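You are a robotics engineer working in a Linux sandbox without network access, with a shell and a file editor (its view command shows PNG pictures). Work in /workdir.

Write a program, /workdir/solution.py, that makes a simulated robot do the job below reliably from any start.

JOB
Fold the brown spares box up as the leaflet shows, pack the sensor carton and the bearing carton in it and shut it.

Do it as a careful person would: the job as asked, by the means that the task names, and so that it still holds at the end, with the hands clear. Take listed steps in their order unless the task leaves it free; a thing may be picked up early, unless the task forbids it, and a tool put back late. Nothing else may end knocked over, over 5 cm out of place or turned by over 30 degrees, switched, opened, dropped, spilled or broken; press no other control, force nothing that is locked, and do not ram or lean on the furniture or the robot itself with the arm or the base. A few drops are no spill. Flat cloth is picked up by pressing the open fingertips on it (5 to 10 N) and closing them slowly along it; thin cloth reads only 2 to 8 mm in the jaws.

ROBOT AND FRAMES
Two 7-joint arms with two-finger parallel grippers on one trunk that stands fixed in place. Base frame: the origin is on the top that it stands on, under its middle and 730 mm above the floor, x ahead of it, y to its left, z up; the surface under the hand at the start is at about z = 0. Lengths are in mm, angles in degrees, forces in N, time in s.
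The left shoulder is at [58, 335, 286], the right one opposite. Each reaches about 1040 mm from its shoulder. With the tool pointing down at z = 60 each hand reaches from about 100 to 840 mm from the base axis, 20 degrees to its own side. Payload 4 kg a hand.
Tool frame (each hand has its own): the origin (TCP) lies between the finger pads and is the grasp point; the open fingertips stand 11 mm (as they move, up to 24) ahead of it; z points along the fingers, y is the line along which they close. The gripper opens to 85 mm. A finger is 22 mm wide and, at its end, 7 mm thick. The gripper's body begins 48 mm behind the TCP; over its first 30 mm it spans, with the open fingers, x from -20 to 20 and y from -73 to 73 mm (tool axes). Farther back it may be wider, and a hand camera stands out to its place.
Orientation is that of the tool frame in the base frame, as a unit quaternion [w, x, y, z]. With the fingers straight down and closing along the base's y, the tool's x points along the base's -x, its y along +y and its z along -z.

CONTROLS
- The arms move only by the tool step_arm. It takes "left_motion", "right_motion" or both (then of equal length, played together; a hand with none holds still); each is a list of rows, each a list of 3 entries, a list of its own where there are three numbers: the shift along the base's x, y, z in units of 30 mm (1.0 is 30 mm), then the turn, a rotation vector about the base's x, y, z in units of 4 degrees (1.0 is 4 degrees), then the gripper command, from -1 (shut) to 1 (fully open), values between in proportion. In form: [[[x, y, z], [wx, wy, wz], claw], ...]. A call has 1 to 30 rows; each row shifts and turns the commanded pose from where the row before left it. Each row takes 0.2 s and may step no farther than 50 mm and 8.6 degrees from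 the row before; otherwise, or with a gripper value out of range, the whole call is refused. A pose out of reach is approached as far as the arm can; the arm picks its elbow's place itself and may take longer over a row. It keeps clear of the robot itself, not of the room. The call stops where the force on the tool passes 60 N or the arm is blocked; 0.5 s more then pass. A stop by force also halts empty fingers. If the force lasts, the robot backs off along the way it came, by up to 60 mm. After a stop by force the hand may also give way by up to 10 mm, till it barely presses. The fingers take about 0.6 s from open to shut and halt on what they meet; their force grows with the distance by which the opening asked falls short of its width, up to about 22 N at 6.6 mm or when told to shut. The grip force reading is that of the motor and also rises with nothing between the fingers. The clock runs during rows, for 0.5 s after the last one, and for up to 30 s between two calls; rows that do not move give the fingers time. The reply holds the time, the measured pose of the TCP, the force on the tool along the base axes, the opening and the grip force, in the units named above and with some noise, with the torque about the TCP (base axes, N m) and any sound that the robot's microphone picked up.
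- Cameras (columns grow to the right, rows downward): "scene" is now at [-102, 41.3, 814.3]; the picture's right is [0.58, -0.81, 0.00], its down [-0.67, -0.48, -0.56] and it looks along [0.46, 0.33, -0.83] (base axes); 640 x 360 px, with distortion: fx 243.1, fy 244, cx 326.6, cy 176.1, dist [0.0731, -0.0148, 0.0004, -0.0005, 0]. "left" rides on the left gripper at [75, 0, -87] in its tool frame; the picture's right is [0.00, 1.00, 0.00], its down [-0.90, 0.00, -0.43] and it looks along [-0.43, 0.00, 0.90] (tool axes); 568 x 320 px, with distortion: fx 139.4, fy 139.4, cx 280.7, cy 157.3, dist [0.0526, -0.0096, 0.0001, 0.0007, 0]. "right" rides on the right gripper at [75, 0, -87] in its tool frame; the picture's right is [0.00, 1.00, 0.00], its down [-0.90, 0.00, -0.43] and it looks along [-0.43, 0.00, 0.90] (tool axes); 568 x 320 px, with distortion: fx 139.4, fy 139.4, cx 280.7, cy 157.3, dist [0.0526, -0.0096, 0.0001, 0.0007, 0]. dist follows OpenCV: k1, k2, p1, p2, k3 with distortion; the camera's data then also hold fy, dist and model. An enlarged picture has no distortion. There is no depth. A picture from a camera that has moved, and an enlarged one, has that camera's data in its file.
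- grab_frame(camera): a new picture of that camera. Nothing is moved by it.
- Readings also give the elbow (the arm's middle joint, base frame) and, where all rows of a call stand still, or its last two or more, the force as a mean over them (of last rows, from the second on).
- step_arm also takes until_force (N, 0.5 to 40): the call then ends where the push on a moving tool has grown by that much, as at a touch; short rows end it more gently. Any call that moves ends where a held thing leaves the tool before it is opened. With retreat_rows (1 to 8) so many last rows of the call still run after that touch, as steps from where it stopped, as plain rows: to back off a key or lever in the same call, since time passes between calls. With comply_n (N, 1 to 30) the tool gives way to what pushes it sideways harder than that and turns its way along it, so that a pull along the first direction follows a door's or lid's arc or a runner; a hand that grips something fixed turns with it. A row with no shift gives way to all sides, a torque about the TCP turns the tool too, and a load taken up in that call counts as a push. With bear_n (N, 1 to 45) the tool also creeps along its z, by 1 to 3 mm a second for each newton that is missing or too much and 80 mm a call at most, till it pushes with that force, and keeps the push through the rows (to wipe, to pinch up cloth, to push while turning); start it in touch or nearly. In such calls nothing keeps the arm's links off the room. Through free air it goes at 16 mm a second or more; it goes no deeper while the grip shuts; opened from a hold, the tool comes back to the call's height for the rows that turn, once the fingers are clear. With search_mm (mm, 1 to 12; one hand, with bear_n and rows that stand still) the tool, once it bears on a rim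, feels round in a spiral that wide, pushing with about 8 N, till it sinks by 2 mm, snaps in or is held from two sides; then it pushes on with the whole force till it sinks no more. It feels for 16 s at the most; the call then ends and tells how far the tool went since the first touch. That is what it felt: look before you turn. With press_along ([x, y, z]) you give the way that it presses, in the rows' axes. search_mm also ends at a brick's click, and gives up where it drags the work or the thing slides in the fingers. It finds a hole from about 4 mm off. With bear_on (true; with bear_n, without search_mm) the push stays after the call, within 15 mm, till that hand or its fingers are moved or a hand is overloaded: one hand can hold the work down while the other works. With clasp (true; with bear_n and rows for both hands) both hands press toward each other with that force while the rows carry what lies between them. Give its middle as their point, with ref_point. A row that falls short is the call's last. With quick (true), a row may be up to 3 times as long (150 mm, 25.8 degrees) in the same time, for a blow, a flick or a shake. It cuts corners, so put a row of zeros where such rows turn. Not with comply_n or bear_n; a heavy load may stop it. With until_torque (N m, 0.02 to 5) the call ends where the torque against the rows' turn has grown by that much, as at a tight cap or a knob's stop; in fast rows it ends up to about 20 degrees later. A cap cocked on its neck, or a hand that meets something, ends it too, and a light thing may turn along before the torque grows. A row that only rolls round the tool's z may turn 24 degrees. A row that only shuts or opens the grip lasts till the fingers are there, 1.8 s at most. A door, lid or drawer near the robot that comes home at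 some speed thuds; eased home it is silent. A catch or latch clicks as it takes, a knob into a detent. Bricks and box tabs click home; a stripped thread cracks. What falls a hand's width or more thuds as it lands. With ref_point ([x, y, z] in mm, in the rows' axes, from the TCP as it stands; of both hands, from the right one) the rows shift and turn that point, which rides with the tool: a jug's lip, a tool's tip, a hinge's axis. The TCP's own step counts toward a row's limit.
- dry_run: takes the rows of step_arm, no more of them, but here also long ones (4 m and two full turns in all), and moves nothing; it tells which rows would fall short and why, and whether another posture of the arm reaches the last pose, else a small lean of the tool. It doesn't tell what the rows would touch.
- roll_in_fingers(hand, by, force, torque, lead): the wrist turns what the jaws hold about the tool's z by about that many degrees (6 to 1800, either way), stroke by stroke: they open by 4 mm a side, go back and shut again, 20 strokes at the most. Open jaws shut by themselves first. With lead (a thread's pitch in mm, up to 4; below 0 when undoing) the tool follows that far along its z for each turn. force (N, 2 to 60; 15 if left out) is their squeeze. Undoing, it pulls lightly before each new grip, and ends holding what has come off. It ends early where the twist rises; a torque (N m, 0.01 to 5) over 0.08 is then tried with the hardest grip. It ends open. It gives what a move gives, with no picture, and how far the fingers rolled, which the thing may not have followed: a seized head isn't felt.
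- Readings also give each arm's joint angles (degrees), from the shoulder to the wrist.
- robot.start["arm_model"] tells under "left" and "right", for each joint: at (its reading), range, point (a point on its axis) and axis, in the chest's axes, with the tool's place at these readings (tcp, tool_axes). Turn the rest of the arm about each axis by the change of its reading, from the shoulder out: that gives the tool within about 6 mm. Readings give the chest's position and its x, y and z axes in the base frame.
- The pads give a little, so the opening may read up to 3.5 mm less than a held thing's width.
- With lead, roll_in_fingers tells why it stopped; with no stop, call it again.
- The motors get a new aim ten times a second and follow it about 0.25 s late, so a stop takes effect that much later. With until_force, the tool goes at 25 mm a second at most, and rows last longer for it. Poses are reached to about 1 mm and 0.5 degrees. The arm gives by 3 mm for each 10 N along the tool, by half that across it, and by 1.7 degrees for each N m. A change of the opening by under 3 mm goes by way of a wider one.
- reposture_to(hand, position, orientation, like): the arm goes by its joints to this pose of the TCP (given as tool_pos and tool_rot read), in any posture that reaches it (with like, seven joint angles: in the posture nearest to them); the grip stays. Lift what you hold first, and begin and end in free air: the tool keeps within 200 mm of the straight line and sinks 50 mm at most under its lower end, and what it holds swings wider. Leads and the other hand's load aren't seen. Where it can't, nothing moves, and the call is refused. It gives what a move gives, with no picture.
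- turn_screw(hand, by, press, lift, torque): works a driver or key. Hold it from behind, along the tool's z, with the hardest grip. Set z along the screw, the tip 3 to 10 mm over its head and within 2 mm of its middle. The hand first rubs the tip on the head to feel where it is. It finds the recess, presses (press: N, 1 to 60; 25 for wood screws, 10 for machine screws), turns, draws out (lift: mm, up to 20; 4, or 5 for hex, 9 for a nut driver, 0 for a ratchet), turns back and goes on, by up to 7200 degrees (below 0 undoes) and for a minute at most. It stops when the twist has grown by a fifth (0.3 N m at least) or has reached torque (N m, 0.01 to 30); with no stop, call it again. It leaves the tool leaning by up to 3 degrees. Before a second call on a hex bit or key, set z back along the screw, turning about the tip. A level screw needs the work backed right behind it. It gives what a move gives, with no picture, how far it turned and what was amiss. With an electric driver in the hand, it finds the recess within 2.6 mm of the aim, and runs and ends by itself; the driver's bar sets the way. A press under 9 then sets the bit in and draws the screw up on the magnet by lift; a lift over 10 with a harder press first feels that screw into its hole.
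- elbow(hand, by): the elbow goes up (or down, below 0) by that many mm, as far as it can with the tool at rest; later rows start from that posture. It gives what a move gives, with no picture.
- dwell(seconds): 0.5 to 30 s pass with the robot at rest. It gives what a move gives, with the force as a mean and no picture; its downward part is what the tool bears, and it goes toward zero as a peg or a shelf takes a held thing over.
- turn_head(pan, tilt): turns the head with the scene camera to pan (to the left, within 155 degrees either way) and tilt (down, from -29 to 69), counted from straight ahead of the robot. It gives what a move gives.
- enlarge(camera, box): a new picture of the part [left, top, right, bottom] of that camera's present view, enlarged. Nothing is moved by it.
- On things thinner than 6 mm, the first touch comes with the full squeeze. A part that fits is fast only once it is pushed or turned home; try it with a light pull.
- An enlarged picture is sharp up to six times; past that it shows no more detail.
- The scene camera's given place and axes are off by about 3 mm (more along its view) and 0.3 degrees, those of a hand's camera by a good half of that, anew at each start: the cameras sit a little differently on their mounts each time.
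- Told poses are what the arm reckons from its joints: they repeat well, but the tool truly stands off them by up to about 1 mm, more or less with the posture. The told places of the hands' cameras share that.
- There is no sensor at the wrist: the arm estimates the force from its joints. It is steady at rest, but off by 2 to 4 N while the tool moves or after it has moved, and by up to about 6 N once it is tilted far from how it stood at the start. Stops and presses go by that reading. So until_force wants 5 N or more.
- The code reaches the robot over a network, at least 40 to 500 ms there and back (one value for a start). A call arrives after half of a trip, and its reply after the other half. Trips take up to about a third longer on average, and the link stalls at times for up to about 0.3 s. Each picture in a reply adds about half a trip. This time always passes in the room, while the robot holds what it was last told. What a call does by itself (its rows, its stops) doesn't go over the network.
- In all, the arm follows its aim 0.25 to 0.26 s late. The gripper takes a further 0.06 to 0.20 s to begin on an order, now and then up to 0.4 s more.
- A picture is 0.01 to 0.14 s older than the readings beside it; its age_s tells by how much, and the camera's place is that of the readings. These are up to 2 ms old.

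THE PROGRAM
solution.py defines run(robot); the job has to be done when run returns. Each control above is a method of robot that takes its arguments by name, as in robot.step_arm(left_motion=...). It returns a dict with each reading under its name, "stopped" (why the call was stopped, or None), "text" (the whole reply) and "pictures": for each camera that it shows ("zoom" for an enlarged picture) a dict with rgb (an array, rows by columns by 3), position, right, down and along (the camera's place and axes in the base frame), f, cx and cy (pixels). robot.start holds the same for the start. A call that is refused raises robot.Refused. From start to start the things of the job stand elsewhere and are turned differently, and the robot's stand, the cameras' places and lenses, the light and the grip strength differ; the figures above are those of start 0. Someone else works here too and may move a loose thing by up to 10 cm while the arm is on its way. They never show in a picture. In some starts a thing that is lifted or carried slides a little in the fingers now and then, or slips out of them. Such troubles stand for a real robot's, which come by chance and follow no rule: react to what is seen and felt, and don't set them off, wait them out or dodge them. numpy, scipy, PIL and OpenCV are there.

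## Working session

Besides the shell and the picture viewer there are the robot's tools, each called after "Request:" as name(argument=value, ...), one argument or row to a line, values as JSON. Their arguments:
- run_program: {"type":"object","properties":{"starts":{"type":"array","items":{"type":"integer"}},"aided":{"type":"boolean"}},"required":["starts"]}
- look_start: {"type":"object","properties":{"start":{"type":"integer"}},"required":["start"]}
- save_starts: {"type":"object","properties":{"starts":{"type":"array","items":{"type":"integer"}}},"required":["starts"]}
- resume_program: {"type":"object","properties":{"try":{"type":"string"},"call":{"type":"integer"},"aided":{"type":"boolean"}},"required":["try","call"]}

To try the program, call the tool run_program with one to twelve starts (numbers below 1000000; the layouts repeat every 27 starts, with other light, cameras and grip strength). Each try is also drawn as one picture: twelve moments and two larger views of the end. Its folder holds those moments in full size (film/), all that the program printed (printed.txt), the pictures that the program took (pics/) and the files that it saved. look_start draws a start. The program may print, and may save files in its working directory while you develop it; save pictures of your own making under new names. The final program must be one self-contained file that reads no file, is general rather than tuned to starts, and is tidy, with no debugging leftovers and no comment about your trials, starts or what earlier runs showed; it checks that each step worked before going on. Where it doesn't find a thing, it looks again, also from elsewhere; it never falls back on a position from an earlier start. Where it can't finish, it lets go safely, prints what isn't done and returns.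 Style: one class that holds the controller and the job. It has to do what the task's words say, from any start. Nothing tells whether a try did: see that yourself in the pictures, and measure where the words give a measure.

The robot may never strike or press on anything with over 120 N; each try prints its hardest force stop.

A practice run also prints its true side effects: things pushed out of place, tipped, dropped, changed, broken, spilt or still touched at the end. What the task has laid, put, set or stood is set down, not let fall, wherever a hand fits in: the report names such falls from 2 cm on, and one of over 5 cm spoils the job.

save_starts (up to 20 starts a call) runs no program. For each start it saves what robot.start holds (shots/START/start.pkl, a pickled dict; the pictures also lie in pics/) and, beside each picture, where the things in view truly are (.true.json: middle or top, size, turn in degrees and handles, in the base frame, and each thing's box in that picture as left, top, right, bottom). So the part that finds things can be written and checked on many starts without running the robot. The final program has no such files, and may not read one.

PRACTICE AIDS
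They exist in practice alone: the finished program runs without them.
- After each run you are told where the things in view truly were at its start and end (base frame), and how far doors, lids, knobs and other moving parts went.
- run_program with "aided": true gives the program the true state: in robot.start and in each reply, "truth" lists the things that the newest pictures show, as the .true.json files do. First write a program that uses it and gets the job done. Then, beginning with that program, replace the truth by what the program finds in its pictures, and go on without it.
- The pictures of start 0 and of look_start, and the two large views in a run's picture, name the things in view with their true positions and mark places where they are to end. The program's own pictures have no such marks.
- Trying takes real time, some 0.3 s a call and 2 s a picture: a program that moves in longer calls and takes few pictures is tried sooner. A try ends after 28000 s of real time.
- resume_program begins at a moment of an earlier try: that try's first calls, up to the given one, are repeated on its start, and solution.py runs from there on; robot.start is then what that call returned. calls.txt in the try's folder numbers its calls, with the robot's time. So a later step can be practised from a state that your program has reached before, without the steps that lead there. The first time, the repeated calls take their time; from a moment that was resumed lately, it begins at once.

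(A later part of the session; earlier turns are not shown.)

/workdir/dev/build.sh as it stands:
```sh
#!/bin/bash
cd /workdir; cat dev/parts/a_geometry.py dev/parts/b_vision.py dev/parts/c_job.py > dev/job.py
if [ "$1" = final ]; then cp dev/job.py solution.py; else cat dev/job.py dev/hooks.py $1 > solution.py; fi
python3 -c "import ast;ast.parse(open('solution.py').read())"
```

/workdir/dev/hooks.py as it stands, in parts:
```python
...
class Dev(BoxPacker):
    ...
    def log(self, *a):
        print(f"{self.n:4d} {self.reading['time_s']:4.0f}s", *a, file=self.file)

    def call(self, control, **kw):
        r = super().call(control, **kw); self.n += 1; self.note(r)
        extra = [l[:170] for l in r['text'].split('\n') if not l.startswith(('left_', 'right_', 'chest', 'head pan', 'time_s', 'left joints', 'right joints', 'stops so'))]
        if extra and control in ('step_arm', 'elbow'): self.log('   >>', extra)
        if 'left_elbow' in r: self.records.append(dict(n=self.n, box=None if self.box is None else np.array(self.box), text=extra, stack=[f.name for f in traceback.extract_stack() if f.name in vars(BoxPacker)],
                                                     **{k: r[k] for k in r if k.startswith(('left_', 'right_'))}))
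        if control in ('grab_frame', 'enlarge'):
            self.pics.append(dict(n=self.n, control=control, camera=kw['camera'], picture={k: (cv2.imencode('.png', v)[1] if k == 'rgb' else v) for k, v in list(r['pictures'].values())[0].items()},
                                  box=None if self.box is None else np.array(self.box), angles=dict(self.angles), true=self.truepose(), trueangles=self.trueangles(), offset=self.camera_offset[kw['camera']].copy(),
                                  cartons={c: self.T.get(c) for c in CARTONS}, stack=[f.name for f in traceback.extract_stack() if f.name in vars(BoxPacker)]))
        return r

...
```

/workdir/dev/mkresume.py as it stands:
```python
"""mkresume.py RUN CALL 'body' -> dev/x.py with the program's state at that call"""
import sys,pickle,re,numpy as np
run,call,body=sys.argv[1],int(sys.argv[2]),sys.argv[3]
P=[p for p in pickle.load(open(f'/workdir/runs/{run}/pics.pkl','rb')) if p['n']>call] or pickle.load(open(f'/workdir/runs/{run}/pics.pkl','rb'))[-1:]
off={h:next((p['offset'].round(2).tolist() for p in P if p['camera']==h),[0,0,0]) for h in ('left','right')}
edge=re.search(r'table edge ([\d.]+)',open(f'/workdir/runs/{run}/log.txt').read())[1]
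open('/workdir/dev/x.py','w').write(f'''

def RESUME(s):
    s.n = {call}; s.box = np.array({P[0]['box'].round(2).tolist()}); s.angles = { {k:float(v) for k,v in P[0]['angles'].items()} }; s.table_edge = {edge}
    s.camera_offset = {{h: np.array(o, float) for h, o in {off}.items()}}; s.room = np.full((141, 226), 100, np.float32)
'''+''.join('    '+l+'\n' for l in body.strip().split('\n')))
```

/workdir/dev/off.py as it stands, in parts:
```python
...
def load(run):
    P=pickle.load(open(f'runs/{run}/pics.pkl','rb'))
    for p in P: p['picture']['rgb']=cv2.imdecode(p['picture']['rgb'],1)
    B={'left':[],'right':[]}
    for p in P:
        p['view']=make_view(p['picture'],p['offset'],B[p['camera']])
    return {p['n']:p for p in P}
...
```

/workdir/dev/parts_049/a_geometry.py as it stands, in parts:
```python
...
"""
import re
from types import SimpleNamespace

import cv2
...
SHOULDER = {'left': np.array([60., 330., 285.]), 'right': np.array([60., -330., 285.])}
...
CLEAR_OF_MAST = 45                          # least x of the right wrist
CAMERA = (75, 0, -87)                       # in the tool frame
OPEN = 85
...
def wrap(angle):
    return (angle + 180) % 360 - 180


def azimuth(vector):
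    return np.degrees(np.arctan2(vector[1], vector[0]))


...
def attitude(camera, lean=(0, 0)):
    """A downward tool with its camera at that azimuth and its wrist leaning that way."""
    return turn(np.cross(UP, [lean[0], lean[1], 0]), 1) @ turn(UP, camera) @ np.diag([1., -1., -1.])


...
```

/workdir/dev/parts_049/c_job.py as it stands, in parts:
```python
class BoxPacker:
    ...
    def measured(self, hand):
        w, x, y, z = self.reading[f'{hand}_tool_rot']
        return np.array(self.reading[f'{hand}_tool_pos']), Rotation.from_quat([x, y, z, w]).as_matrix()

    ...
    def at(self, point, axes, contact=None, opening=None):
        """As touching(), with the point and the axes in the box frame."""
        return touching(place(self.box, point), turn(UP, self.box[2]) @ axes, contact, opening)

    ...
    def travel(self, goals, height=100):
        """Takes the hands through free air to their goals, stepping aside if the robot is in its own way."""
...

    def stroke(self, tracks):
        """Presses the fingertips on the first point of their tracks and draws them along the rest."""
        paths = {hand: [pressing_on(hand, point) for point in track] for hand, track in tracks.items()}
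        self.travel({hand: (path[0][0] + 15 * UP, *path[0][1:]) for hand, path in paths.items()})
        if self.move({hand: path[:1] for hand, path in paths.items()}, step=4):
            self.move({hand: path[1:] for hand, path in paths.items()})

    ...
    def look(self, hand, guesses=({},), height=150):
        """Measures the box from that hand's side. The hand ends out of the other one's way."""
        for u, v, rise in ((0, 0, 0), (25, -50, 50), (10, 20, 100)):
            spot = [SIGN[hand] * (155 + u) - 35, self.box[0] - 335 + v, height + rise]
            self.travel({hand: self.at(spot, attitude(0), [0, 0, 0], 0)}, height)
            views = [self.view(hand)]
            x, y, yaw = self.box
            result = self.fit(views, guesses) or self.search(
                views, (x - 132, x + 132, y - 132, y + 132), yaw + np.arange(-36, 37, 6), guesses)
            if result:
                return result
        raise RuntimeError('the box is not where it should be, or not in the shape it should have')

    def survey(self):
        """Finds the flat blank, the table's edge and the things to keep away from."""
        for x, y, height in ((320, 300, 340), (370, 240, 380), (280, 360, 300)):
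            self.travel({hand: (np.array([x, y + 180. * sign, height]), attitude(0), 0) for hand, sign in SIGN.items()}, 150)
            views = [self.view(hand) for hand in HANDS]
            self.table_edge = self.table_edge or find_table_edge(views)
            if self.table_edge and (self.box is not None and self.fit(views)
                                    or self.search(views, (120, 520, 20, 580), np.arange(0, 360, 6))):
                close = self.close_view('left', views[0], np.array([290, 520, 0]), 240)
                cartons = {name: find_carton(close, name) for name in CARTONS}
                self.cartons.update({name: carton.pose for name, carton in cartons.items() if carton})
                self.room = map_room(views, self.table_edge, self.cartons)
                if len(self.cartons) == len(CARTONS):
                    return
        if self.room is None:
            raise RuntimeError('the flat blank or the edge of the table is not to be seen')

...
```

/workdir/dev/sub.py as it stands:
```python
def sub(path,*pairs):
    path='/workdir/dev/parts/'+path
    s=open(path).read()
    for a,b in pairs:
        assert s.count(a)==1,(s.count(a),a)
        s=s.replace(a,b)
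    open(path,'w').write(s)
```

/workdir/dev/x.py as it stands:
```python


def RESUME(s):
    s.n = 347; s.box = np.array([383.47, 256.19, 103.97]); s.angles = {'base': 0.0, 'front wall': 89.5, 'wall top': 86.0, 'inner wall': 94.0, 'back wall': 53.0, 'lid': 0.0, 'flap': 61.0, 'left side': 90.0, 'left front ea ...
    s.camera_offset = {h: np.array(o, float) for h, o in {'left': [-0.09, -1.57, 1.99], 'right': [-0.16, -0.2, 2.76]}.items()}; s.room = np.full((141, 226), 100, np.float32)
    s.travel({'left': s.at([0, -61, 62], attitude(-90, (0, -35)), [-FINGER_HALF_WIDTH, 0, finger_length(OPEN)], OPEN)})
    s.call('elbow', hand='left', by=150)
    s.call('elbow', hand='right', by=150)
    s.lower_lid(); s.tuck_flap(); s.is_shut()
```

```bash
cd /workdir && python3 dev/mkresume.py 049_start50 347 "
s.log('joints', s.reading['left_joint angles'])
spot = SHOULDER['left'] + [380, 120, -25]
s.travel({'left': (spot, attitude(0), 0)}, 260)
s.log('joints', s.reading['left_joint angles'])
r = s.call('reposture_to', hand='left', position=spot.tolist(), orientation=[0, 1, 0, 0], like=[-18, 25, 0, 80, 0, 75, 18])
s.log(r['text'])
s.aim['left'] = s.measured('left')
s.shut()
" && dev/build.sh dev/x.py
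```

```text
(no output)
```

Request:
resume_program(
  try="049_start50",
  call=347,
  aided=true,
)

```text
start 50: the program ran to its end; ended at 752 s after 32 calls; force stops 0; side effects: none; picture: runs/051_start50/film.png
truly, at the start (base frame, mm): brown spares box middle [308.0, 391.0, 2.0], turned 118.0 degrees; sensor carton middle [215.0, 590.0, 10.0], turned 35.0 degrees; brown spares box inside top [306.0, 390.0, 3.0], turned 118.0 degrees; bearing carton middle [78.0, 609.0, 10.0], turned 136.0 degrees; orange t-shirt middle [265.0, -102.0, 13.0], its own corners (two of the hem, then the upper outer ends) [[434.0, 63.0, 16.0], [442.0, -277.0, 8.0], [223.0, -230.0, 1.0], [125.0, 86.0, 5.0]], the middle of its top edge [162.0, -194.0, 2.0], 55% lying open; brown spares box left back ear middle [280.0, 252.0, 2.0], turned to 0.0 degrees (shut 90.0, open 0.0); brown spares box left side middle [359.0, 293.0, 2.0], turned to 0.0 degrees (shut 90.0, open 0.0); brown spares box left lid wing middle [196.0, 220.0, 2.0], turned to 0.0 degrees (shut 90.0, open 0.0); grey plug middle [109.0, 782.0, 6.0], turned 90.0 degrees; green plug middle [64.0, 791.0, 6.0], turned -90.0 degrees; yellow plug middle [154.0, 795.0, 6.0], turned -90.0 degrees; brown spares box left front ear middle [441.0, 336.0, 2.0], turned to -0.0 degrees (shut 90.0, open 0.0); blue plug middle [199.0, 785.0, 6.0], turned -90.0 degrees; box leaflet middle [-143.0, 449.0, 133.0], turned 92.0 degrees; brown spares box back wall middle [228.0, 349.0, 2.0], turned to -0.0 degrees (shut 90.0, open 0.0); brown spares box lid middle [153.0, 309.0, 2.0], turned to -0.0 degrees (shut 90.0, open 0.0)
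truly, at the end (base frame, mm): brown spares box middle [389.0, 258.0, 2.0], turned 105.0 degrees; brown spares box inside top [388.0, 258.0, 3.0], turned 105.0 degrees; brown spares box right lid wing middle [365.0, 333.0, 32.0], turned to 101.2 degrees (shut 90.0, open 0.0); brown spares box right side middle [367.0, 342.0, 25.0], turned to 90.4 degrees (shut 90.0, open 0.0); brown spares box lid middle [383.0, 256.0, 49.0], turned to 92.3 degrees (shut 90.0, open 0.0); brown spares box back wall middle [324.0, 241.0, 25.0], turned to 87.3 degrees (shut 90.0, open 0.0); brown spares box wall top middle [451.0, 275.0, 48.0], turned to 91.3 degrees (shut 90.0, open 0.0); brown spares box lid flap middle [443.0, 273.0, 30.0], turned to 87.2 degrees (shut 90.0, open 0.0); brown spares box inner wall middle [447.0, 274.0, 25.0], turned to 87.9 degrees (shut 90.0, open 0.0); brown spares box front wall middle [454.0, 276.0, 25.0], turned to 89.4 degrees (shut 90.0, open 0.0); brown spares box left lid wing middle [406.0, 180.0, 31.0], turned to 96.8 degrees (shut 90.0, open 0.0); brown spares box left side middle [412.0, 174.0, 25.0], turned to 89.5 degrees (shut 90.0, open 0.0); orange t-shirt middle [265.0, -102.0, 13.0], its own corners (two of the hem, then the upper outer ends) [[434.0, 63.0, 16.0], [442.0, -277.0, 8.0], [223.0, -230.0, 1.0], [125.0, 86.0, 5.0]], the middle of its top edge [162.0, -194.0, 2.0], 55% lying open; blue plug middle [199.0, 785.0, 6.0], turned -90.0 degrees; yellow plug middle [154.0, 795.0, 6.0], turned -90.0 degrees
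truly, parts that move: brown spares box left back ear turns from 90 (shut) to 0 (open) degrees: 0 at the start, 0 to 90.1 on the way, 89.4 at the end; brown spares box left side turns from 90 (shut) to 0 (open) degrees: 0 at the start, 0 to 89.5 on the way, 89.5 at the end; brown spares box left lid wing turns from 90 (shut) to 0 (open) degrees: 0 at the start, 0 to 96.8 on the way, 96.8 at the end; brown spares box left front ear turns from 90 (shut) to 0 (open) degrees: -0 at the start, -0 to -0 on the way, -0 at the end; brown spares box back wall turns from 90 (shut) to 0 (open) degrees: -0 at the start, -0 to 90.5 on the way, 87.3 at the end; brown spares box lid turns from 90 (shut) to 0 (open) degrees: -0 at the start, -0 to 92.3 on the way, 92.3 at the end; brown spares box right lid wing turns from 90 (shut) to 0 (open) degrees: 101.5 at the start, 101.2 to 101.5 on the way, 101.2 at the end; brown spares box lid flap turns from 90 (shut) to 0 (open) degrees: 62.6 at the start, 62.5 to 113.1 on the way, 87.2 at the end
END 752.0 FW=89 WT=91 IW=88 BW=87 LID=92 FLA=87 LS=90 LBE=89 LW=101 RS=90 RBE=89 RW=97 @[389.4 258.2 105. ] t0
```

```bash
cd /workdir && cut -c1-260 runs/051_start50/log.txt; python3 dev/arms.py 051_start50 347 380 | cut -c1-200; python3 - <<'E'
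import pickle,numpy as np
np.set_printoptions(precision=0,suppress=True,linewidth=200)
for r in pickle.load(open('runs/051_start50/arms.pkl','rb')):
    print(r['n'], np.array(r['left_joint angles']), np.array(r['right_joint angles']), np.array(r['left_tool_pos']))
E
```

```text
 347  669s joints [-106.3, -17.1, -79.9, 123.9, -19.3, 60.8, -67.6]
 348  672s joints [-160.7, -22.8, -124.1, 96.4, -19.6, 71.7, 41.1]
 349  679s time_s: 679.1
left_tool_pos: [440.6, 449.8, 259.9]
left_tool_rot: [-0.002, 1.0, 0.0, 0.001]
left_force: [0.4, -0.6, 0.4]
left_ft_torque: [-0.01, -0.05, 0.02]
left_gripper_width: 0.0
left_grip_force: 27.9
left_joint angles: [-30.8, 16.0, -17.1, 97.6, 5.2, 67.0, 12.3]
left_elbow: [155.1, 393.1, 690.9]
right_tool_pos: [383.8, 61.2, 218.9]
right_tool_rot: [0.001, 0.611, 0.792, -0.001]
right_force: [-0.5, 0.3, 0.1]
right_ft_torque: [0.13, -0.1, -0.03]
right_gripper_width: 0.0
right_grip_force: 27.9
right_joint angles: [49.2, 31.0, -1.8, 81.0, 1.1, 68.0, 53.6]
right_elbow: [206.1, -168.8, 646.1]
chest position: [-0.2, -0.0, 285.8]
chest axes: [[1.0, 0.0, 0.0], [0.0, 1.0, 0.0], [0.0, 0.0, 1.0]]
head pan, tilt: [47.1, 51.6]
 351  682s    fit left err [-0.7  0.9 -1.1] share 0.90  | FW=89 WT=91 IW=88 BW=45 FLA=63 LS=90 LBE=87 LW=102 RS=90 RBE=86 RW=97 @[384.4 256.6 105.1] t0
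 355  689s    fit right err [-0.2  0.6 -0.1] share 0.92  | FW=89 WT=91 IW=88 BW=45 FLA=63 LS=90 LBE=87 LW=102 RS=90 RBE=86 RW=97 @[384.4 256.6 105.1] t0
 363  714s lower_lid -> None l:F[-0.8 -1.   0.6] w85.0 r:F[ 0.1 -1.1  1.3] w85.0 | FW=89 WT=91 IW=88 BW=90 LID=61 FLA=62 LS=90 LBE=90 LW=102 RS=90 RBE=90 RW=97 @[384.  256.4 105. ] t0
 374  741s tuck_flap -> None l:F[-0.4 -0.4  0.7] w85.0 r:F[ 0.6 -0.8 -1.6] w85.0 | FW=89 WT=91 IW=88 BW=87 LID=92 FLA=87 LS=90 LBE=89 LW=101 RS=90 RBE=89 RW=97 @[389.4 258.2 105. ] t0
 377  747s    fit right err [-0.2  0.3 -0.1] share 0.99 {'BW': 88, 'LID': 92, 'FLA': 90, 'LW': 90, 'RW': 90} | FW=89 WT=91 IW=88 BW=87 LID=92 FLA=87 LS=90 LBE=89 LW=101 RS=90 RBE=89 RW=97 @[389.4 258.2 105. ] t0
 379  752s    fit left err [-0.9  1.6  0. ] share 0.99 {'BW': 87, 'LID': 80, 'FLA': 60, 'LW': 95, 'RW': 95} | FW=89 WT=91 IW=88 BW=87 LID=92 FLA=87 LS=90 LBE=89 LW=101 RS=90 RBE=89 RW=97 @[389.4 258.2 105. ] t0
 379  752s is_shut -> True l:F[ 1.4 -1.  -0.7] w0.0 r:F[-0.3 -0.3 -0.2] w0.0 | FW=89 WT=91 IW=88 BW=87 LID=92 FLA=87 LS=90 LBE=89 LW=101 RS=90 RBE=89 RW=97 @[389.4 258.2 105. ] t0
 379  752s shut -> None l:F[ 1.4 -1.  -0.7] w0.0 r:F[-0.3 -0.3 -0.2] w0.0 | FW=89 WT=91 IW=88 BW=87 LID=92 FLA=87 LS=90 LBE=89 LW=101 RS=90 RBE=89 RW=97 @[389.4 258.2 105. ] t0
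 379  752s offsets {'left': array([-0.1, -1.6,  2. ]), 'right': array([-0.2, -0.2,  2.8])}
348 travel l: el[213. 260. 672.] wr[443. 450. 570.] sw-25 r: el[ 206. -170.  647.] wr[384.  62. 529.] sw-3 gap 294 2.1 3.0 
349  l: el[155. 393. 691.] wr[440. 449. 570.] sw7 r: el[ 206. -169.  646.] wr[384.  62. 529.] sw-2 gap 379 2.6 3.0 
350 travel l: el[ 46. 331. 706.] wr[305. 360. 530.] sw1 r: el[ 206. -169.  646.] wr[384.  62. 529.] sw-2 gap 308 3.0 3.0 
352 travel l: el[404. 422. 510.] wr[630. 319. 318.] sw26 r: el[ 206. -170.  647.] wr[384.  62. 529.] sw-3 gap 336 2.5 3.4 
353 lower_lid l: el[406. 423. 507.] wr[629. 320. 311.] sw26 r: el[ 206. -169.  646.] wr[384.  62. 529.] sw-2 gap 337 2.5 3.4 
354 travel l: el[407. 422. 506.] wr[630. 319. 310.] sw26 r: el[ 204. -171.  648.] wr[382.  60. 530.] sw-2 gap 339 2.5 3.4 
356 travel l: el[407. 422. 505.] wr[630. 319. 310.] sw26 r: el[ 83. -66. 613.] wr[ 71.  90. 340.] sw-3 gap 191 0.2 4.0 
357 go l: el[407. 422. 505.] wr[631. 319. 310.] sw26 r: el[ 131. -121.  644.] wr[135. 107. 429.] sw-7 gap 212 1.1 3.5 
358 go l: el[407. 422. 505.] wr[631. 319. 309.] sw26 r: el[ 220. -100.  600.] wr[261. 131. 392.] sw-12 gap 236 1.4 3.2 
359 go l: el[407. 422. 505.] wr[631. 320. 309.] sw26 r: el[ 98. -25. 574.] wr[203. 198. 379.] sw10 gap 165 1.3 3.1 
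360 go l: el[407. 422. 505.] wr[631. 320. 309.] sw26 r: el[ 86. -18. 567.] wr[188. 193. 359.] sw12 gap 165 1.2 3.0 
361 go l: el[407. 422. 505.] wr[630. 320. 309.] sw26 r: el[  7.  10. 528.] wr[144. 183. 305.] sw25 gap 164 1.1 3.0 
362 go l: el[407. 422. 505.] wr[630. 320. 309.] sw26 r: el[ 64.   0. 547.] wr[179. 191. 327.] sw16 gap 164 1.2 3.0 
363 go l: el[413. 418. 497.] wr[662. 329. 328.] sw25 r: el[ 64.   0. 547.] wr[178. 192. 326.] sw16 gap 163 1.2 3.0 
364 go l: el[342. 407. 588.] wr[567. 303. 395.] sw21 r: el[ 64.   0. 547.] wr[178. 191. 326.] sw16 gap 167 1.2 3.0 
365 go l: el[339. 409. 591.] wr[543. 297. 380.] sw22 r: el[ 62.  -0. 547.] wr[177. 191. 326.] sw17 gap 167 1.2 3.0 
366 tuck_flap l: el[353. 409. 577.] wr[549. 298. 357.] sw22 r: el[145. -15. 552.] wr[239. 208. 352.] sw5 gap 172 1.4 3.0 
367 go l: el[358. 410. 572.] wr[577. 306. 372.] sw22 r: el[145. -15. 552.] wr[238. 208. 351.] sw5 gap 171 1.4 3.0 
368 go l: el[328. 431. 594.] wr[585. 351. 432.] sw22 r: el[145. -15. 552.] wr[239. 208. 351.] sw5 gap 184 1.3 3.0 
369 go l: el[329. 430. 594.] wr[586. 350. 431.] sw22 r: el[173. -18. 545.] wr[266. 215. 356.] sw1 gap 190 1.4 3.0 
370 go l: el[329. 430. 594.] wr[586. 350. 431.] sw22 r: el[197. -22. 537.] wr[291. 220. 360.] sw-2 gap 200 1.4 3.0 
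371 go l: el[329. 430. 594.] wr[586. 350. 431.] sw22 r: el[220. -22. 523.] wr[318. 230. 361.] sw-5 gap 209 1.4 3.0 
372 tuck_flap l: el[329. 430. 594.] wr[586. 350. 431.] sw22 r: el[220. -22. 523.] wr[318. 229. 361.] sw-5 gap 210 1.4 3.0 
373 go l: el[329. 430. 594.] wr[586. 350. 431.] sw22 r: el[134. -16. 556.] wr[224. 203. 349.] sw5 gap 181 1.2 3.0 
374 go l: el[329. 430. 594.] wr[586. 350. 431.] sw22 r: el[ 99. -83. 624.] wr[166. 187. 479.] sw3 gap 174 1.3 3.3 
375 shut l: el[329. 430. 594.] wr[586. 350. 431.] sw22 r: el[ 99. -83. 624.] wr[166. 187. 479.] sw3 gap 174 1.3 3.3 
376 travel l: el[329. 430. 594.] wr[585. 350. 432.] sw22 r: el[ 198. -176.  652.] wr[387.  59. 560.] sw-2 gap 337 2.6 3.2 
378 travel l: el[104. 385. 701.] wr[316. 412. 471.] sw7 r: el[ 198. -174.  652.] wr[385.  61. 560.] sw-2 gap 358 3.0 3.2 
348 [-161.  -23. -124.   96.  -20.   72.   41.] [49. 31. -2. 81.  1. 68. 54.] [441. 450. 260.]
349 [-31.  16. -17.  98.   5.  67.  12.] [49. 31. -2. 81.  1. 68. 54.] [441. 450. 260.]
350 [-18.  -2. -10. 126.  -0.  55. -96.] [49. 31. -2. 81.  1. 68. 54.] [307. 361. 220.]
352 [-14.  58. -29.  78.  11.  81. -28.] [49. 31. -2. 81.  1. 68. 54.] [458. 274.  65.]
353 [-14.  59. -29.  79.  11.  80. -28.] [49. 31. -2. 81.  1. 68. 54.] [458. 274.  57.]
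354 [-14.  59. -29.  78.  11.  80. -28.] [49. 31. -2. 81.  1. 68. 53.] [458. 274.  56.]
356 [-14.  59. -28.  78.  11.  80. -28.] [ 86.  39.  -3. 111.  55.  23.  57.] [459. 274.  55.]
357 [-14.  59. -28.  78.  11.  80. -28.] [ 73.  32. -11. 102.  45.  34.  79.] [459. 274.  55.]
358 [-14.  59. -28.  78.  11.  80. -28.] [ 56.  42. -16.  92.  43.  30.  94.] [459. 274.  55.]
359 [-14.  59. -28.  78.  11.  80. -28.] [84. 47. 16. 84. 23. 37. 14.] [459. 275.  55.]
360 [-14.  59. -28.  78.  11.  80. -28.] [86. 48. 18. 86. 24. 34. 11.] [459. 275.  55.]
361 [-14.  59. -28.  78.  11.  80. -28.] [100.  54.  33.  92.  31.  24.  -5.] [459. 274.  55.]
362 [-14.  59. -28.  78.  11.  80. -28.] [90. 51. 23. 88. 28. 29.  4.] [459. 274.  55.]
363 [-13.  60. -28.  70.  11.  87. -27.] [90. 51. 23. 88. 28. 29.  4.] [490. 284.  74.]
364 [-14.  44. -28.  91.  12.  68. -32.] [90. 51. 23. 88. 28. 29.  4.] [462. 277. 104.]
365 [-15.  44. -29.  96.  13.  63. -34.] [91. 51. 23. 88. 28. 29.  4.] [440. 271.  89.]
366 [-14.  47. -28.  96.  14.  61. -34.] [76. 51.  8. 79. 20. 39. 19.] [446. 272.  66.]
367 [-14.  48. -28.  89.  13.  67. -32.] [76. 51.  8. 79. 20. 39. 19.] [473. 280.  81.]
368 [-19.  43. -30.  85.  13.  76. -27.] [76. 51.  8. 79. 20. 39. 19.] [482. 324. 141.]
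369 [-19.  43. -30.  84.  13.  76. -27.] [71. 52.  4. 75. 17. 44. 24.] [482. 323. 141.]
370 [-19.  43. -30.  84.  13.  76. -27.] [67. 53. -0. 71. 14. 48. 29.] [482. 323. 141.]
371 [-19.  43. -30.  84.  13.  76. -27.] [64. 56. -4. 66. 12. 54. 33.] [482. 323. 141.]
372 [-19.  43. -30.  84.  13.  76. -27.] [63. 56. -4. 66. 11. 54. 34.] [482. 323. 141.]
373 [-19.  43. -30.  84.  13.  76. -27.] [78. 50.  9. 82. 21. 38. 17.] [482. 323. 141.]
374 [-19.  43. -30.  84.  13.  76. -27.] [82. 36.  7. 81. 21. 53. 17.] [482. 323. 141.]
375 [-19.  43. -30.  84.  13.  76. -27.] [82. 36.  7. 81. 21. 53. 17.] [482. 323. 141.]
376 [-19.  43. -30.  84.  13.  76. -27.] [50. 30. -0. 78.  0. 73. 55.] [482. 323. 141.]
378 [-46.  10. -32. 129.   8.  43.  -6.] [50. 30. -0. 77.  0. 73. 55.] [316. 414. 161.]
```

```bash
cd /workdir && python3 - <<'E'
exec(open('dev/sub.py').read())
sub('c_job.py',
('''    def stroke(self, tracks):''','''    def perch(self, goals, height):
        """Travels to places to look from. Up there the left shoulder may turn back to front, which is then undone."""
        self.travel(goals, height)
        twist = self.reading['left_joint angles'][0] + azimuth(self.aim['left'][0] - SHOULDER['left'])
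        if 'left' in goals and abs(wrap(twist)) > 50:
            self.travel({'left': (FREE_SPOT, attitude(0), 0)}, FREE_SPOT[2])
            with suppress(self.robot.Refused):
                self.call('reposture_to', hand='left', position=FREE_SPOT.tolist(), orientation=[0, 1, 0, 0], like=USUAL_POSTURE)
            self.aim['left'] = self.measured('left')
            self.travel({'left': goals['left']}, FREE_SPOT[2])

    def stroke(self, tracks):'''),
('''            self.travel({hand: self.at(spot, attitude(0), [0, 0, 0], 0)}, height)
            views''','''            self.perch({hand: self.at(spot, attitude(0), [0, 0, 0], 0)}, height)
            views'''),
('''            self.travel({hand: (np.array([x, y + 180. * sign, height])''','''            self.perch({hand: (np.array([x, y + 180. * sign, height])'''))
sub('a_geometry.py',
('''import re
''','''import re
from contextlib import suppress
'''),
('''CAMERA = (75, 0, -87) ''','''FREE_SPOT = np.array([440., 450., 260.])    # where the left arm has room to change its posture
USUAL_POSTURE = [-18, 25, 0, 80, 0, 75, 18]  # its joint angles there
CAMERA = (75, 0, -87) '''))
E
python3 - <<'E'
import re
p='/workdir/dev/hooks.py'; s=open(p).read()
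s=s.replace("        if extra and control in ('step_arm', 'elbow'): self.log('   >>', extra)\n","        if extra and control in ('step_arm', 'elbow'): self.log('   >>', extra)\n        if control == 'reposture_to': self.log('   REPOSTURE', self.records[-2]['left_joint angles'], r['left_joint angles'], extra)\n")
open(p,'w').write(s)
E
dev/build.sh && sed -n 20,36p solution.py
```

```text
SIGN = {'left': 1, 'right': -1}

# The robot.
SHOULDER = {'left': np.array([60., 330., 285.]), 'right': np.array([60., -330., 285.])}
WRIST_TO_TIP = 334
WRIST_NEAREST, WRIST_FARTHEST = 252, 720    # from the arm's own column and shoulder
COLUMN_CLEARANCE = 135                      # of the right wrist from the left column
CLEAR_OF_MAST = 45                          # least x of the right wrist
FREE_SPOT = np.array([440., 450., 260.])    # where the left arm has room to change its posture
USUAL_POSTURE = [-18, 25, 0, 80, 0, 75, 18]  # its joint angles there
CAMERA = (75, 0, -87)                       # in the tool frame
OPEN = 85
FINGER_HALF_WIDTH = 11
BENCH = (120, 440, 50, 470)                 # x and y limits of what both hands reach
DRAG_GAIN = (1.12, 1.12, 1.8)               # the fingers' x, y and turn for each unit of the blank's
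MAP, MAP_STEP = (80, 640, -100, 800), 4     # limits and grain of the map of the table
```

Request:
run_program(
  starts=[75,76,77,78,80,63,61,70,69,71],
  aided=true,
)

```text
start 75: the program ran to its end; ended at 737 s after 343 calls; force stops 0; side effects: none; picture: runs/052_start75/film.png
truly, at the start (base frame, mm): brown spares box middle [313.0, 411.0, 2.0], turned 90.0 degrees; sensor carton middle [125.0, 610.0, 10.0], turned 38.0 degrees; brown spares box inside top [312.0, 411.0, 3.0], turned 90.0 degrees; bearing carton middle [258.0, 617.0, 10.0], turned -88.0 degrees; orange t-shirt middle [265.0, -102.0, 13.0], its own corners (two of the hem, then the upper outer ends) [[434.0, 63.0, 16.0], [442.0, -277.0, 8.0], [223.0, -230.0, 1.0], [125.0, 86.0, 5.0]], the middle of its top edge [162.0, -194.0, 2.0], 55% lying open; grey plug middle [109.0, 782.0, 6.0], turned 90.0 degrees; green plug middle [64.0, 791.0, 6.0], turned -90.0 degrees; yellow plug middle [154.0, 795.0, 6.0], turned -90.0 degrees; blue plug middle [199.0, 785.0, 6.0], turned -90.0 degrees; brown spares box right lid wing middle [135.0, 511.0, 2.0], turned to 0.0 degrees (shut 90.0, open 0.0); brown spares box left front ear middle [405.0, 301.0, 2.0], turned to -0.0 degrees (shut 90.0, open 0.0); brown spares box left side middle [313.0, 301.0, 2.0], turned to 0.0 degrees (shut 90.0, open 0.0); brown spares box right back ear middle [224.0, 521.0, 2.0], turned to 0.0 degrees (shut 90.0, open 0.0); brown spares box left back ear middle [223.0, 301.0, 2.0], turned to 0.0 degrees (shut 90.0, open 0.0); box leaflet middle [-149.0, 411.0, 133.0], turned 83.0 degrees; brown spares box lid flap middle [57.0, 412.0, 2.0], turned to 0.0 degrees (shut 90.0, open 0.0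)
truly, at the end (base frame, mm): brown spares box middle [388.0, 256.0, 2.0], turned 106.0 degrees; sensor carton middle [407.0, 263.0, 13.0], turned -75.0 degrees; brown spares box inside top [386.0, 256.0, 3.0], turned 106.0 degrees; bearing carton middle [360.0, 249.0, 13.0], turned -75.0 degrees; brown spares box right lid wing middle [362.0, 331.0, 31.0], turned to 101.0 degrees (shut 90.0, open 0.0); brown spares box right side middle [364.0, 339.0, 25.0], turned to 90.2 degrees (shut 90.0, open 0.0); brown spares box right back ear middle [310.0, 296.0, 25.0], turned to 89.4 degrees (shut 90.0, open 0.0); brown spares box lid middle [381.0, 254.0, 48.0], turned to 92.8 degrees (shut 90.0, open 0.0); brown spares box back wall middle [323.0, 238.0, 25.0], turned to 87.4 degrees (shut 90.0, open 0.0); brown spares box wall top middle [449.0, 273.0, 49.0], turned to 89.3 degrees (shut 90.0, open 0.0); brown spares box inner wall middle [445.0, 272.0, 25.0], turned to 89.8 degrees (shut 90.0, open 0.0); brown spares box front wall middle [452.0, 274.0, 25.0], turned to 89.4 degrees (shut 90.0, open 0.0); brown spares box left lid wing middle [405.0, 178.0, 31.0], turned to 96.1 degrees (shut 90.0, open 0.0); brown spares box left side middle [411.0, 173.0, 25.0], turned to 89.2 degrees (shut 90.0, open 0.0); brown spares box left back ear middle [343.0, 181.0, 25.0], turned to 89.4 degrees (shut 90.0, open 0.0); orange t-shirt middle [265.0, -102.0, 13.0], its own corners (two of the hem, then the upper outer ends) [[434.0, 63.0, 16.0], [442.0, -277.0, 8.0], [223.0, -230.0, 1.0], [125.0, 86.0, 5.0]], the middle of its top edge [162.0, -194.0, 2.0], 55% lying open
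truly, parts that move: brown spares box right lid wing turns from 90 (shut) to 0 (open) degrees: 0 at the start, 0 to 172 on the way, 101 at the end; brown spares box left front ear turns from 90 (shut) to 0 (open) degrees: -0 at the start, -72.2 to 140.5 on the way, 89.6 at the end; brown spares box left side turns from 90 (shut) to 0 (open) degrees: 0 at the start, -0.1 to 158.8 on the way, 89.2 at the end; brown spares box right back ear turns from 90 (shut) to 0 (open) degrees: 0 at the start, -75.2 to 149.9 on the way, 89.4 at the end; brown spares box left back ear turns from 90 (shut) to 0 (open) degrees: 0 at the start, -72.1 to 141.6 on the way, 89.4 at the end; brown spares box lid flap turns from 90 (shut) to 0 (open) degrees: 0 at the start, 0 to 112 on the way, 86.8 at the end; brown spares box right side turns from 90 (shut) to 0 (open) degrees: 0 at the start, 0 to 159.8 on the way, 90.2 at the end; brown spares box right front ear turns from 90 (shut) to 0 (open) degrees: -0 at the start, -75.2 to 147.1 on the way, 89.6 at the end
The box is folded, packed and shut.
END 736.5 FW=89 WT=89 IW=90 BW=87 LID=93 FLA=87 LS=90 LFE=90 LBE=89 LW=101 RS=89 RFE=90 RBE=89 RW=96 @[387.8 256.  105.8] t0

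start 76: the program ran to its end; ended at 648 s after 335 calls; force stops 0; side effects: none; picture: runs/052_start76/film.png
truly, at the start (base frame, mm): brown spares box middle [304.0, 346.0, 2.0], turned 98.0 degrees; sensor carton middle [269.0, 534.0, 10.0], turned 25.0 degrees; brown spares box inside top [303.0, 345.0, 3.0], turned 98.0 degrees; bearing carton middle [168.0, 625.0, 10.0], turned -48.0 degrees; green plug middle [114.0, 741.0, 6.0], turned -90.0 degrees; grey plug middle [159.0, 732.0, 6.0], turned 90.0 degrees; yellow plug middle [204.0, 745.0, 6.0], turned -90.0 degrees; wiring chart middle [-145.0, 935.0, 133.0], turned 90.0 degrees; blue plug middle [249.0, 735.0, 6.0], turned -90.0 degrees; brown spares box left side middle [319.0, 236.0, 2.0], turned to 0.0 degrees (shut 90.0, open 0.0); brown spares box left front ear middle [410.0, 249.0, 2.0], turned to -0.0 degrees (shut 90.0, open 0.0); orange t-shirt middle [315.0, -152.0, 13.0], its own corners (two of the hem, then the upper outer ends) [[484.0, 13.0, 16.0], [492.0, -327.0, 8.0], [273.0, -280.0, 1.0], [175.0, 36.0, 5.0]], the middle of its top edge [212.0, -244.0, 2.0], 55% lying open; brown spares box left back ear middle [230.0, 225.0, 2.0], turned to 0.0 degrees (shut 90.0, open 0.0); brown spares box left lid wing middle [141.0, 224.0, 2.0], turned to 0.0 degrees (shut 90.0, open 0.0); brown spares box front wall middle [394.0, 358.0, 2.0], turned to -0.0 degrees (shut 90.0, open 0.0); brown spares box wall top middle [421.0, 361.0, 2.0], turned to -0.0 degrees (shut 90.0, open 0.0)
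truly, at the end (base frame, mm): brown spares box middle [392.0, 258.0, 2.0], turned 106.0 degrees; sensor carton middle [418.0, 264.0, 13.0], turned -75.0 degrees; brown spares box inside top [390.0, 258.0, 3.0], turned 106.0 degrees; bearing carton middle [364.0, 250.0, 13.0], turned -74.0 degrees; brown spares box right lid wing middle [366.0, 333.0, 31.0], turned to 101.0 degrees (shut 90.0, open 0.0); brown spares box right side middle [368.0, 341.0, 25.0], turned to 90.6 degrees (shut 90.0, open 0.0); brown spares box right back ear middle [314.0, 298.0, 25.0], turned to 89.4 degrees (shut 90.0, open 0.0); brown spares box lid middle [385.0, 256.0, 48.0], turned to 93.1 degrees (shut 90.0, open 0.0); brown spares box back wall middle [327.0, 240.0, 25.0], turned to 87.4 degrees (shut 90.0, open 0.0); brown spares box wall top middle [453.0, 276.0, 49.0], turned to 86.4 degrees (shut 90.0, open 0.0); brown spares box lid flap middle [445.0, 274.0, 28.0], turned to 86.5 degrees (shut 90.0, open 0.0); brown spares box inner wall middle [449.0, 275.0, 26.0], turned to 92.7 degrees (shut 90.0, open 0.0); brown spares box front wall middle [456.0, 277.0, 25.0], turned to 89.4 degrees (shut 90.0, open 0.0); brown spares box left lid wing middle [410.0, 180.0, 30.0], turned to 94.4 degrees (shut 90.0, open 0.0); brown spares box left side middle [416.0, 175.0, 25.0], turned to 89.4 degrees (shut 90.0, open 0.0); brown spares box left back ear middle [347.0, 183.0, 25.0], turned to 89.4 degrees (shut 90.0, open 0.0)
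truly, parts that move: brown spares box left side turns from 90 (shut) to 0 (open) degrees: 0 at the start, -0.1 to 159 on the way, 89.4 at the end; brown spares box left front ear turns from 90 (shut) to 0 (open) degrees: -0 at the start, -72.6 to 139.1 on the way, 89.6 at the end; brown spares box left back ear turns from 90 (shut) to 0 (open) degrees: 0 at the start, -72.5 to 144 on the way, 89.4 at the end; brown spares box left lid wing turns from 90 (shut) to 0 (open) degrees: 0 at the start, 0 to 172 on the way, 94.4 at the end; brown spares box front wall turns from 90 (shut) to 0 (open) degrees: -0 at the start, -0 to 90.7 on the way, 89.4 at the end; brown spares box wall top turns from 90 (shut) to 0 (open) degrees: -0 at the start, -0.9 to 98.7 on the way, 86.4 at the end; brown spares box right side turns from 90 (shut) to 0 (open) degrees: 0 at the start, 0 to 159.8 on the way, 90.6 at the end; brown spares box right front ear turns from 90 (shut) to 0 (open) degrees: -0 at the start, -75.2 to 141.3 on the way, 89.6 at the end
The box is folded, packed and shut.
END 647.8 FW=89 WT=86 IW=93 BW=87 LID=93 FLA=86 LS=91 LFE=90 LBE=89 LW=101 RS=89 RFE=90 RBE=89 RW=94 @[392.  258.4 106.1] t0

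start 77: the program ran to its end; ended at 763 s after 385 calls; force stops 0; side effects: none; picture: runs/052_start77/film.png
truly, at the start (base frame, mm): brown spares box middle [308.0, 391.0, 2.0], turned 118.0 degrees; sensor carton middle [215.0, 590.0, 10.0], turned 35.0 degrees; brown spares box inside top [306.0, 390.0, 3.0], turned 118.0 degrees; bearing carton middle [78.0, 609.0, 10.0], turned 136.0 degrees; orange t-shirt middle [265.0, -102.0, 13.0], its own corners (two of the hem, then the upper outer ends) [[434.0, 64.0, 16.0], [442.0, -277.0, 8.0], [223.0, -230.0, 1.0], [125.0, 86.0, 5.0]], the middle of its top edge [162.0, -194.0, 2.0], 55% lying open; grey plug middle [109.0, 782.0, 6.0], turned 90.0 degrees; green plug middle [64.0, 791.0, 6.0], turned -90.0 degrees; yellow plug middle [154.0, 795.0, 6.0], turned -90.0 degrees; blue plug middle [199.0, 785.0, 6.0], turned -90.0 degrees; box leaflet middle [-143.0, 449.0, 133.0], turned 92.0 degrees; brown spares box left back ear middle [280.0, 252.0, 2.0], turned to 0.0 degrees (shut 90.0, open 0.0); brown spares box left lid wing middle [196.0, 220.0, 2.0], turned to 0.0 degrees (shut 90.0, open 0.0); brown spares box left side middle [359.0, 293.0, 2.0], turned to 0.0 degrees (shut 90.0, open 0.0); brown spares box right back ear middle [177.0, 446.0, 2.0], turned to 0.0 degrees (shut 90.0, open 0.0); brown spares box right side middle [256.0, 488.0, 2.0], turned to 0.0 degrees (shut 90.0, open 0.0); brown spares box right lid wing middle [104.0, 396.0, 2.0], turned to 0.0 degrees (shut 90.0, open 0.0)
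truly, at the end (base frame, mm): brown spares box middle [387.0, 260.0, 2.0], turned 106.0 degrees; sensor carton middle [410.0, 264.0, 13.0], turned -75.0 degrees; brown spares box inside top [385.0, 259.0, 3.0], turned 106.0 degrees; bearing carton middle [361.0, 249.0, 13.0], turned 104.0 degrees; brown spares box right lid wing middle [361.0, 334.0, 31.0], turned to 101.0 degrees (shut 90.0, open 0.0); brown spares box right side middle [363.0, 343.0, 25.0], turned to 90.1 degrees (shut 90.0, open 0.0); brown spares box right back ear middle [309.0, 300.0, 25.0], turned to 89.4 degrees (shut 90.0, open 0.0); brown spares box lid middle [380.0, 258.0, 48.0], turned to 93.3 degrees (shut 90.0, open 0.0); brown spares box back wall middle [322.0, 241.0, 25.0], turned to 87.4 degrees (shut 90.0, open 0.0); brown spares box wall top middle [448.0, 277.0, 49.0], turned to 90.9 degrees (shut 90.0, open 0.0); brown spares box lid flap middle [440.0, 275.0, 28.0], turned to 86.3 degrees (shut 90.0, open 0.0); brown spares box inner wall middle [444.0, 276.0, 25.0], turned to 88.2 degrees (shut 90.0, open 0.0); brown spares box front wall middle [451.0, 278.0, 25.0], turned to 89.4 degrees (shut 90.0, open 0.0); brown spares box left lid wing middle [405.0, 181.0, 30.0], turned to 96.4 degrees (shut 90.0, open 0.0); brown spares box left side middle [411.0, 176.0, 25.0], turned to 89.4 degrees (shut 90.0, open 0.0); brown spares box left back ear middle [342.0, 184.0, 25.0], turned to 89.4 degrees (shut 90.0, open 0.0)
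truly, parts that move: brown spares box left back ear turns from 90 (shut) to 0 (open) degrees: 0 at the start, -73.4 to 142.8 on the way, 89.4 at the end; brown spares box left lid wing turns from 90 (shut) to 0 (open) degrees: 0 at the start, 0 to 172 on the way, 96.4 at the end; brown spares box left side turns from 90 (shut) to 0 (open) degrees: 0 at the start, 0 to 159.2 on the way, 89.4 at the end; brown spares box right back ear turns from 90 (shut) to 0 (open) degrees: 0 at the start, -74.5 to 148.4 on the way, 89.4 at the end; brown spares box right side turns from 90 (shut) to 0 (open) degrees: 0 at the start, 0 to 159.6 on the way, 90.1 at the end; brown spares box right lid wing turns from 90 (shut) to 0 (open) degrees: 0 at the start, 0 to 172 on the way, 101 at the end; brown spares box right front ear turns from 90 (shut) to 0 (open) degrees: -0 at the start, -74.5 to 135.7 on the way, 89.6 at the end; brown spares box front wall turns from 90 (shut) to 0 (open) degrees: -0 at the start, -0.1 to 90.7 on the way, 89.4 at the end
The box is folded, packed and shut.
END 762.8 FW=89 WT=91 IW=88 BW=87 LID=93 FLA=86 LS=90 LFE=90 LBE=89 LW=101 RS=89 RFE=90 RBE=89 RW=96 @[387.  259.8 106.1] t0

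start 78: the program ran to its end; ended at 354 s after 215 calls; force stops 0; side effects: none; picture: runs/052_start78/film.png
truly, at the start (base frame, mm): brown spares box middle [298.0, 419.0, 2.0], turned 115.0 degrees; sensor carton middle [373.0, 620.0, 10.0], turned 67.0 degrees; brown spares box inside top [297.0, 419.0, 3.0], turned 115.0 degrees; bearing carton middle [174.0, 605.0, 10.0], turned 67.0 degrees; green plug middle [64.0, 791.0, 6.0], turned -90.0 degrees; grey plug middle [109.0, 782.0, 6.0], turned 90.0 degrees; yellow plug middle [154.0, 795.0, 6.0], turned -90.0 degrees; blue plug middle [199.0, 785.0, 6.0], turned -90.0 degrees; orange t-shirt middle [265.0, -102.0, 13.0], its own corners (two of the hem, then the upper outer ends) [[434.0, 63.0, 16.0], [442.0, -277.0, 8.0], [223.0, -230.0, 1.0], [125.0, 86.0, 5.0]], the middle of its top edge [162.0, -194.0, 2.0], 55% lying open; wiring chart middle [-194.0, 985.0, 133.0], turned 90.0 degrees; brown spares box left back ear middle [263.0, 282.0, 2.0], turned to 0.0 degrees (shut 90.0, open 0.0); brown spares box left side middle [345.0, 319.0, 2.0], turned to 0.0 degrees (shut 90.0, open 0.0); brown spares box left lid wing middle [179.0, 254.0, 2.0], turned to 0.0 degrees (shut 90.0, open 0.0); brown spares box right side middle [252.0, 519.0, 2.0], turned to 0.0 degrees (shut 90.0, open 0.0); brown spares box right back ear middle [170.0, 481.0, 2.0], turned to 0.0 degrees (shut 90.0, open 0.0); brown spares box left front ear middle [428.0, 359.0, 2.0], turned to -0.0 degrees (shut 90.0, open 0.0)
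truly, at the end (base frame, mm): brown spares box middle [371.0, 267.0, 2.0], turned 88.0 degrees; sensor carton middle [373.0, 620.0, 10.0], turned 67.0 degrees; brown spares box inside top [369.0, 267.0, 3.0], turned 88.0 degrees; bearing carton middle [174.0, 605.0, 10.0], turned 67.0 degrees; brown spares box back wall middle [280.0, 270.0, 3.0], turned to 4.1 degrees (shut 90.0, open 0.0); brown spares box left side middle [367.0, 181.0, 25.0], turned to 91.3 degrees (shut 90.0, open 0.0); brown spares box left back ear middle [283.0, 167.0, 25.0], turned to -40.3 degrees (shut 90.0, open 0.0); brown spares box inner wall middle [448.0, 264.0, 53.0], turned to 67.3 degrees (shut 90.0, open 0.0); brown spares box right side middle [374.0, 353.0, 25.0], turned to 91.6 degrees (shut 90.0, open 0.0); brown spares box left front ear middle [433.0, 208.0, 24.0], turned to 88.2 degrees (shut 90.0, open 0.0); brown spares box right back ear middle [291.0, 373.0, 25.0], turned to -41.2 degrees (shut 90.0, open 0.0); brown spares box lid middle [196.0, 273.0, 8.0], turned to -1.5 degrees (shut 90.0, open 0.0); brown spares box right front ear middle [437.0, 321.0, 24.0], turned to 88.3 degrees (shut 90.0, open 0.0); brown spares box front wall middle [453.0, 264.0, 19.0], turned to 47.2 degrees (shut 90.0, open 0.0); brown spares box wall top middle [469.0, 263.0, 40.0], turned to 40.5 degrees (shut 90.0, open 0.0); brown spares box left lid wing middle [189.0, 174.0, 8.0], turned to 0.8 degrees (shut 90.0, open 0.0)
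truly, parts that move: brown spares box left back ear turns from 90 (shut) to 0 (open) degrees: 0 at the start, -73.6 to 1.1 on the way, -40.3 at the end; brown spares box left side turns from 90 (shut) to 0 (open) degrees: 0 at the start, -0.1 to 159.3 on the way, 91.3 at the end; brown spares box left lid wing turns from 90 (shut) to 0 (open) degrees: 0 at the start, 0 to 0.9 on the way, 0.8 at the end; brown spares box right side turns from 90 (shut) to 0 (open) degrees: 0 at the start, 0 to 159.7 on the way, 91.6 at the end; brown spares box right back ear turns from 90 (shut) to 0 (open) degrees: 0 at the start, -74.9 to 0.7 on the way, -41.2 at the end; brown spares box left front ear turns from 90 (shut) to 0 (open) degrees: -0 at the start, -73.6 to 140.3 on the way, 88.2 at the end; brown spares box front wall turns from 90 (shut) to 0 (open) degrees: -0 at the start, -0 to 90.7 on the way, 47.2 at the end; brown spares box right front ear turns from 90 (shut) to 0 (open) degrees: -0 at the start, -74.9 to 141.5 on the way, 88.3 at the end
Stopped: the tabs of the front wall do not hold. Not done: roll the front wall in, fold the back ears in, crease the wings and the flap, raise the back wall, pack the sensor carton, pack the bearing carton, shut the lid.
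END 353.5 FW=47 WT=40 IW=67 BW=4 LS=92 LFE=88 LBE=-41 RS=91 RFE=88 RBE=-40 @[370.6 267.   87.9] t0

start 80: the program ran to its end; ended at 719 s after 363 calls; force stops 0; side effects: none; picture: runs/052_start80/film.png
truly, at the start (base frame, mm): brown spares box middle [245.0, 416.0, 2.0], turned 79.0 degrees; sensor carton middle [368.0, 609.0, 10.0], turned -178.0 degrees; brown spares box inside top [244.0, 416.0, 3.0], turned 79.0 degrees; bearing carton middle [191.0, 590.0, 10.0], turned -96.0 degrees; orange t-shirt middle [265.0, -102.0, 13.0], its own corners (two of the hem, then the upper outer ends) [[434.0, 64.0, 16.0], [442.0, -277.0, 8.0], [223.0, -230.0, 1.0], [125.0, 86.0, 5.0]], the middle of its top edge [162.0, -194.0, 2.0], 55% lying open; blue plug middle [199.0, 785.0, 6.0], turned -90.0 degrees; yellow plug middle [154.0, 795.0, 6.0], turned -90.0 degrees; grey plug middle [109.0, 782.0, 6.0], turned 90.0 degrees; green plug middle [64.0, 791.0, 6.0], turned -90.0 degrees; brown spares box left front ear middle [314.0, 290.0, 2.0], turned to -0.0 degrees (shut 90.0, open 0.0); brown spares box right back ear middle [179.0, 541.0, 2.0], turned to 0.0 degrees (shut 90.0, open 0.0); brown spares box right lid wing middle [90.0, 548.0, 2.0], turned to 0.0 degrees (shut 90.0, open 0.0); brown spares box right side middle [267.0, 524.0, 2.0], turned to 0.0 degrees (shut 90.0, open 0.0); brown spares box left side middle [224.0, 308.0, 2.0], turned to 0.0 degrees (shut 90.0, open 0.0); brown spares box right front ear middle [357.0, 506.0, 2.0], turned to -0.0 degrees (shut 90.0, open 0.0); brown spares box inner wall middle [386.0, 388.0, 2.0], turned to 0.0 degrees (shut 90.0, open 0.0)
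truly, at the end (base frame, mm): brown spares box middle [389.0, 255.0, 2.0], turned 106.0 degrees; sensor carton middle [409.0, 263.0, 13.0], turned 105.0 degrees; brown spares box inside top [388.0, 255.0, 3.0], turned 106.0 degrees; bearing carton middle [363.0, 250.0, 13.0], turned -75.0 degrees; brown spares box right lid wing middle [364.0, 330.0, 31.0], turned to 100.9 degrees (shut 90.0, open 0.0); brown spares box right side middle [366.0, 338.0, 25.0], turned to 90.1 degrees (shut 90.0, open 0.0); brown spares box right back ear middle [312.0, 296.0, 25.0], turned to 89.4 degrees (shut 90.0, open 0.0); brown spares box lid middle [382.0, 253.0, 48.0], turned to 92.9 degrees (shut 90.0, open 0.0); brown spares box back wall middle [324.0, 237.0, 25.0], turned to 87.4 degrees (shut 90.0, open 0.0); brown spares box wall top middle [450.0, 272.0, 49.0], turned to 90.1 degrees (shut 90.0, open 0.0); brown spares box lid flap middle [442.0, 270.0, 29.0], turned to 86.7 degrees (shut 90.0, open 0.0); brown spares box inner wall middle [447.0, 271.0, 25.0], turned to 89.0 degrees (shut 90.0, open 0.0); brown spares box front wall middle [454.0, 273.0, 25.0], turned to 89.4 degrees (shut 90.0, open 0.0); brown spares box left lid wing middle [406.0, 177.0, 31.0], turned to 96.7 degrees (shut 90.0, open 0.0); brown spares box left side middle [412.0, 171.0, 25.0], turned to 89.3 degrees (shut 90.0, open 0.0); brown spares box left back ear middle [344.0, 180.0, 25.0], turned to 89.4 degrees (shut 90.0, open 0.0)
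truly, parts that move: brown spares box left front ear turns from 90 (shut) to 0 (open) degrees: -0 at the start, -74 to 143.8 on the way, 89.6 at the end; brown spares box right back ear turns from 90 (shut) to 0 (open) degrees: 0 at the start, -74.9 to 153.3 on the way, 89.4 at the end; brown spares box right lid wing turns from 90 (shut) to 0 (open) degrees: 0 at the start, 0 to 172 on the way, 100.9 at the end; brown spares box right side turns from 90 (shut) to 0 (open) degrees: 0 at the start, 0 to 159.7 on the way, 90.1 at the end; brown spares box left side turns from 90 (shut) to 0 (open) degrees: 0 at the start, -0.1 to 159.4 on the way, 89.3 at the end; brown spares box right front ear turns from 90 (shut) to 0 (open) degrees: -0 at the start, -74.9 to 146.8 on the way, 89.6 at the end; brown spares box inner wall turns from 90 (shut) to 0 (open) degrees: 0 at the start, -0.4 to 109.8 on the way, 89 at the end; brown spares box front wall turns from 90 (shut) to 0 (open) degrees: -0 at the start, -0 to 90.6 on the way, 89.4 at the end
The box is folded, packed and shut.
END 718.9 FW=89 WT=90 IW=89 BW=87 LID=93 FLA=87 LS=90 LFE=90 LBE=89 LW=101 RS=89 RFE=90 RBE=89 RW=97 @[389.  255.  105.6] t0

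start 63: the program ran to its end; ended at 637 s after 345 calls; force stops 0; side effects: none; picture: runs/052_start63/film.png
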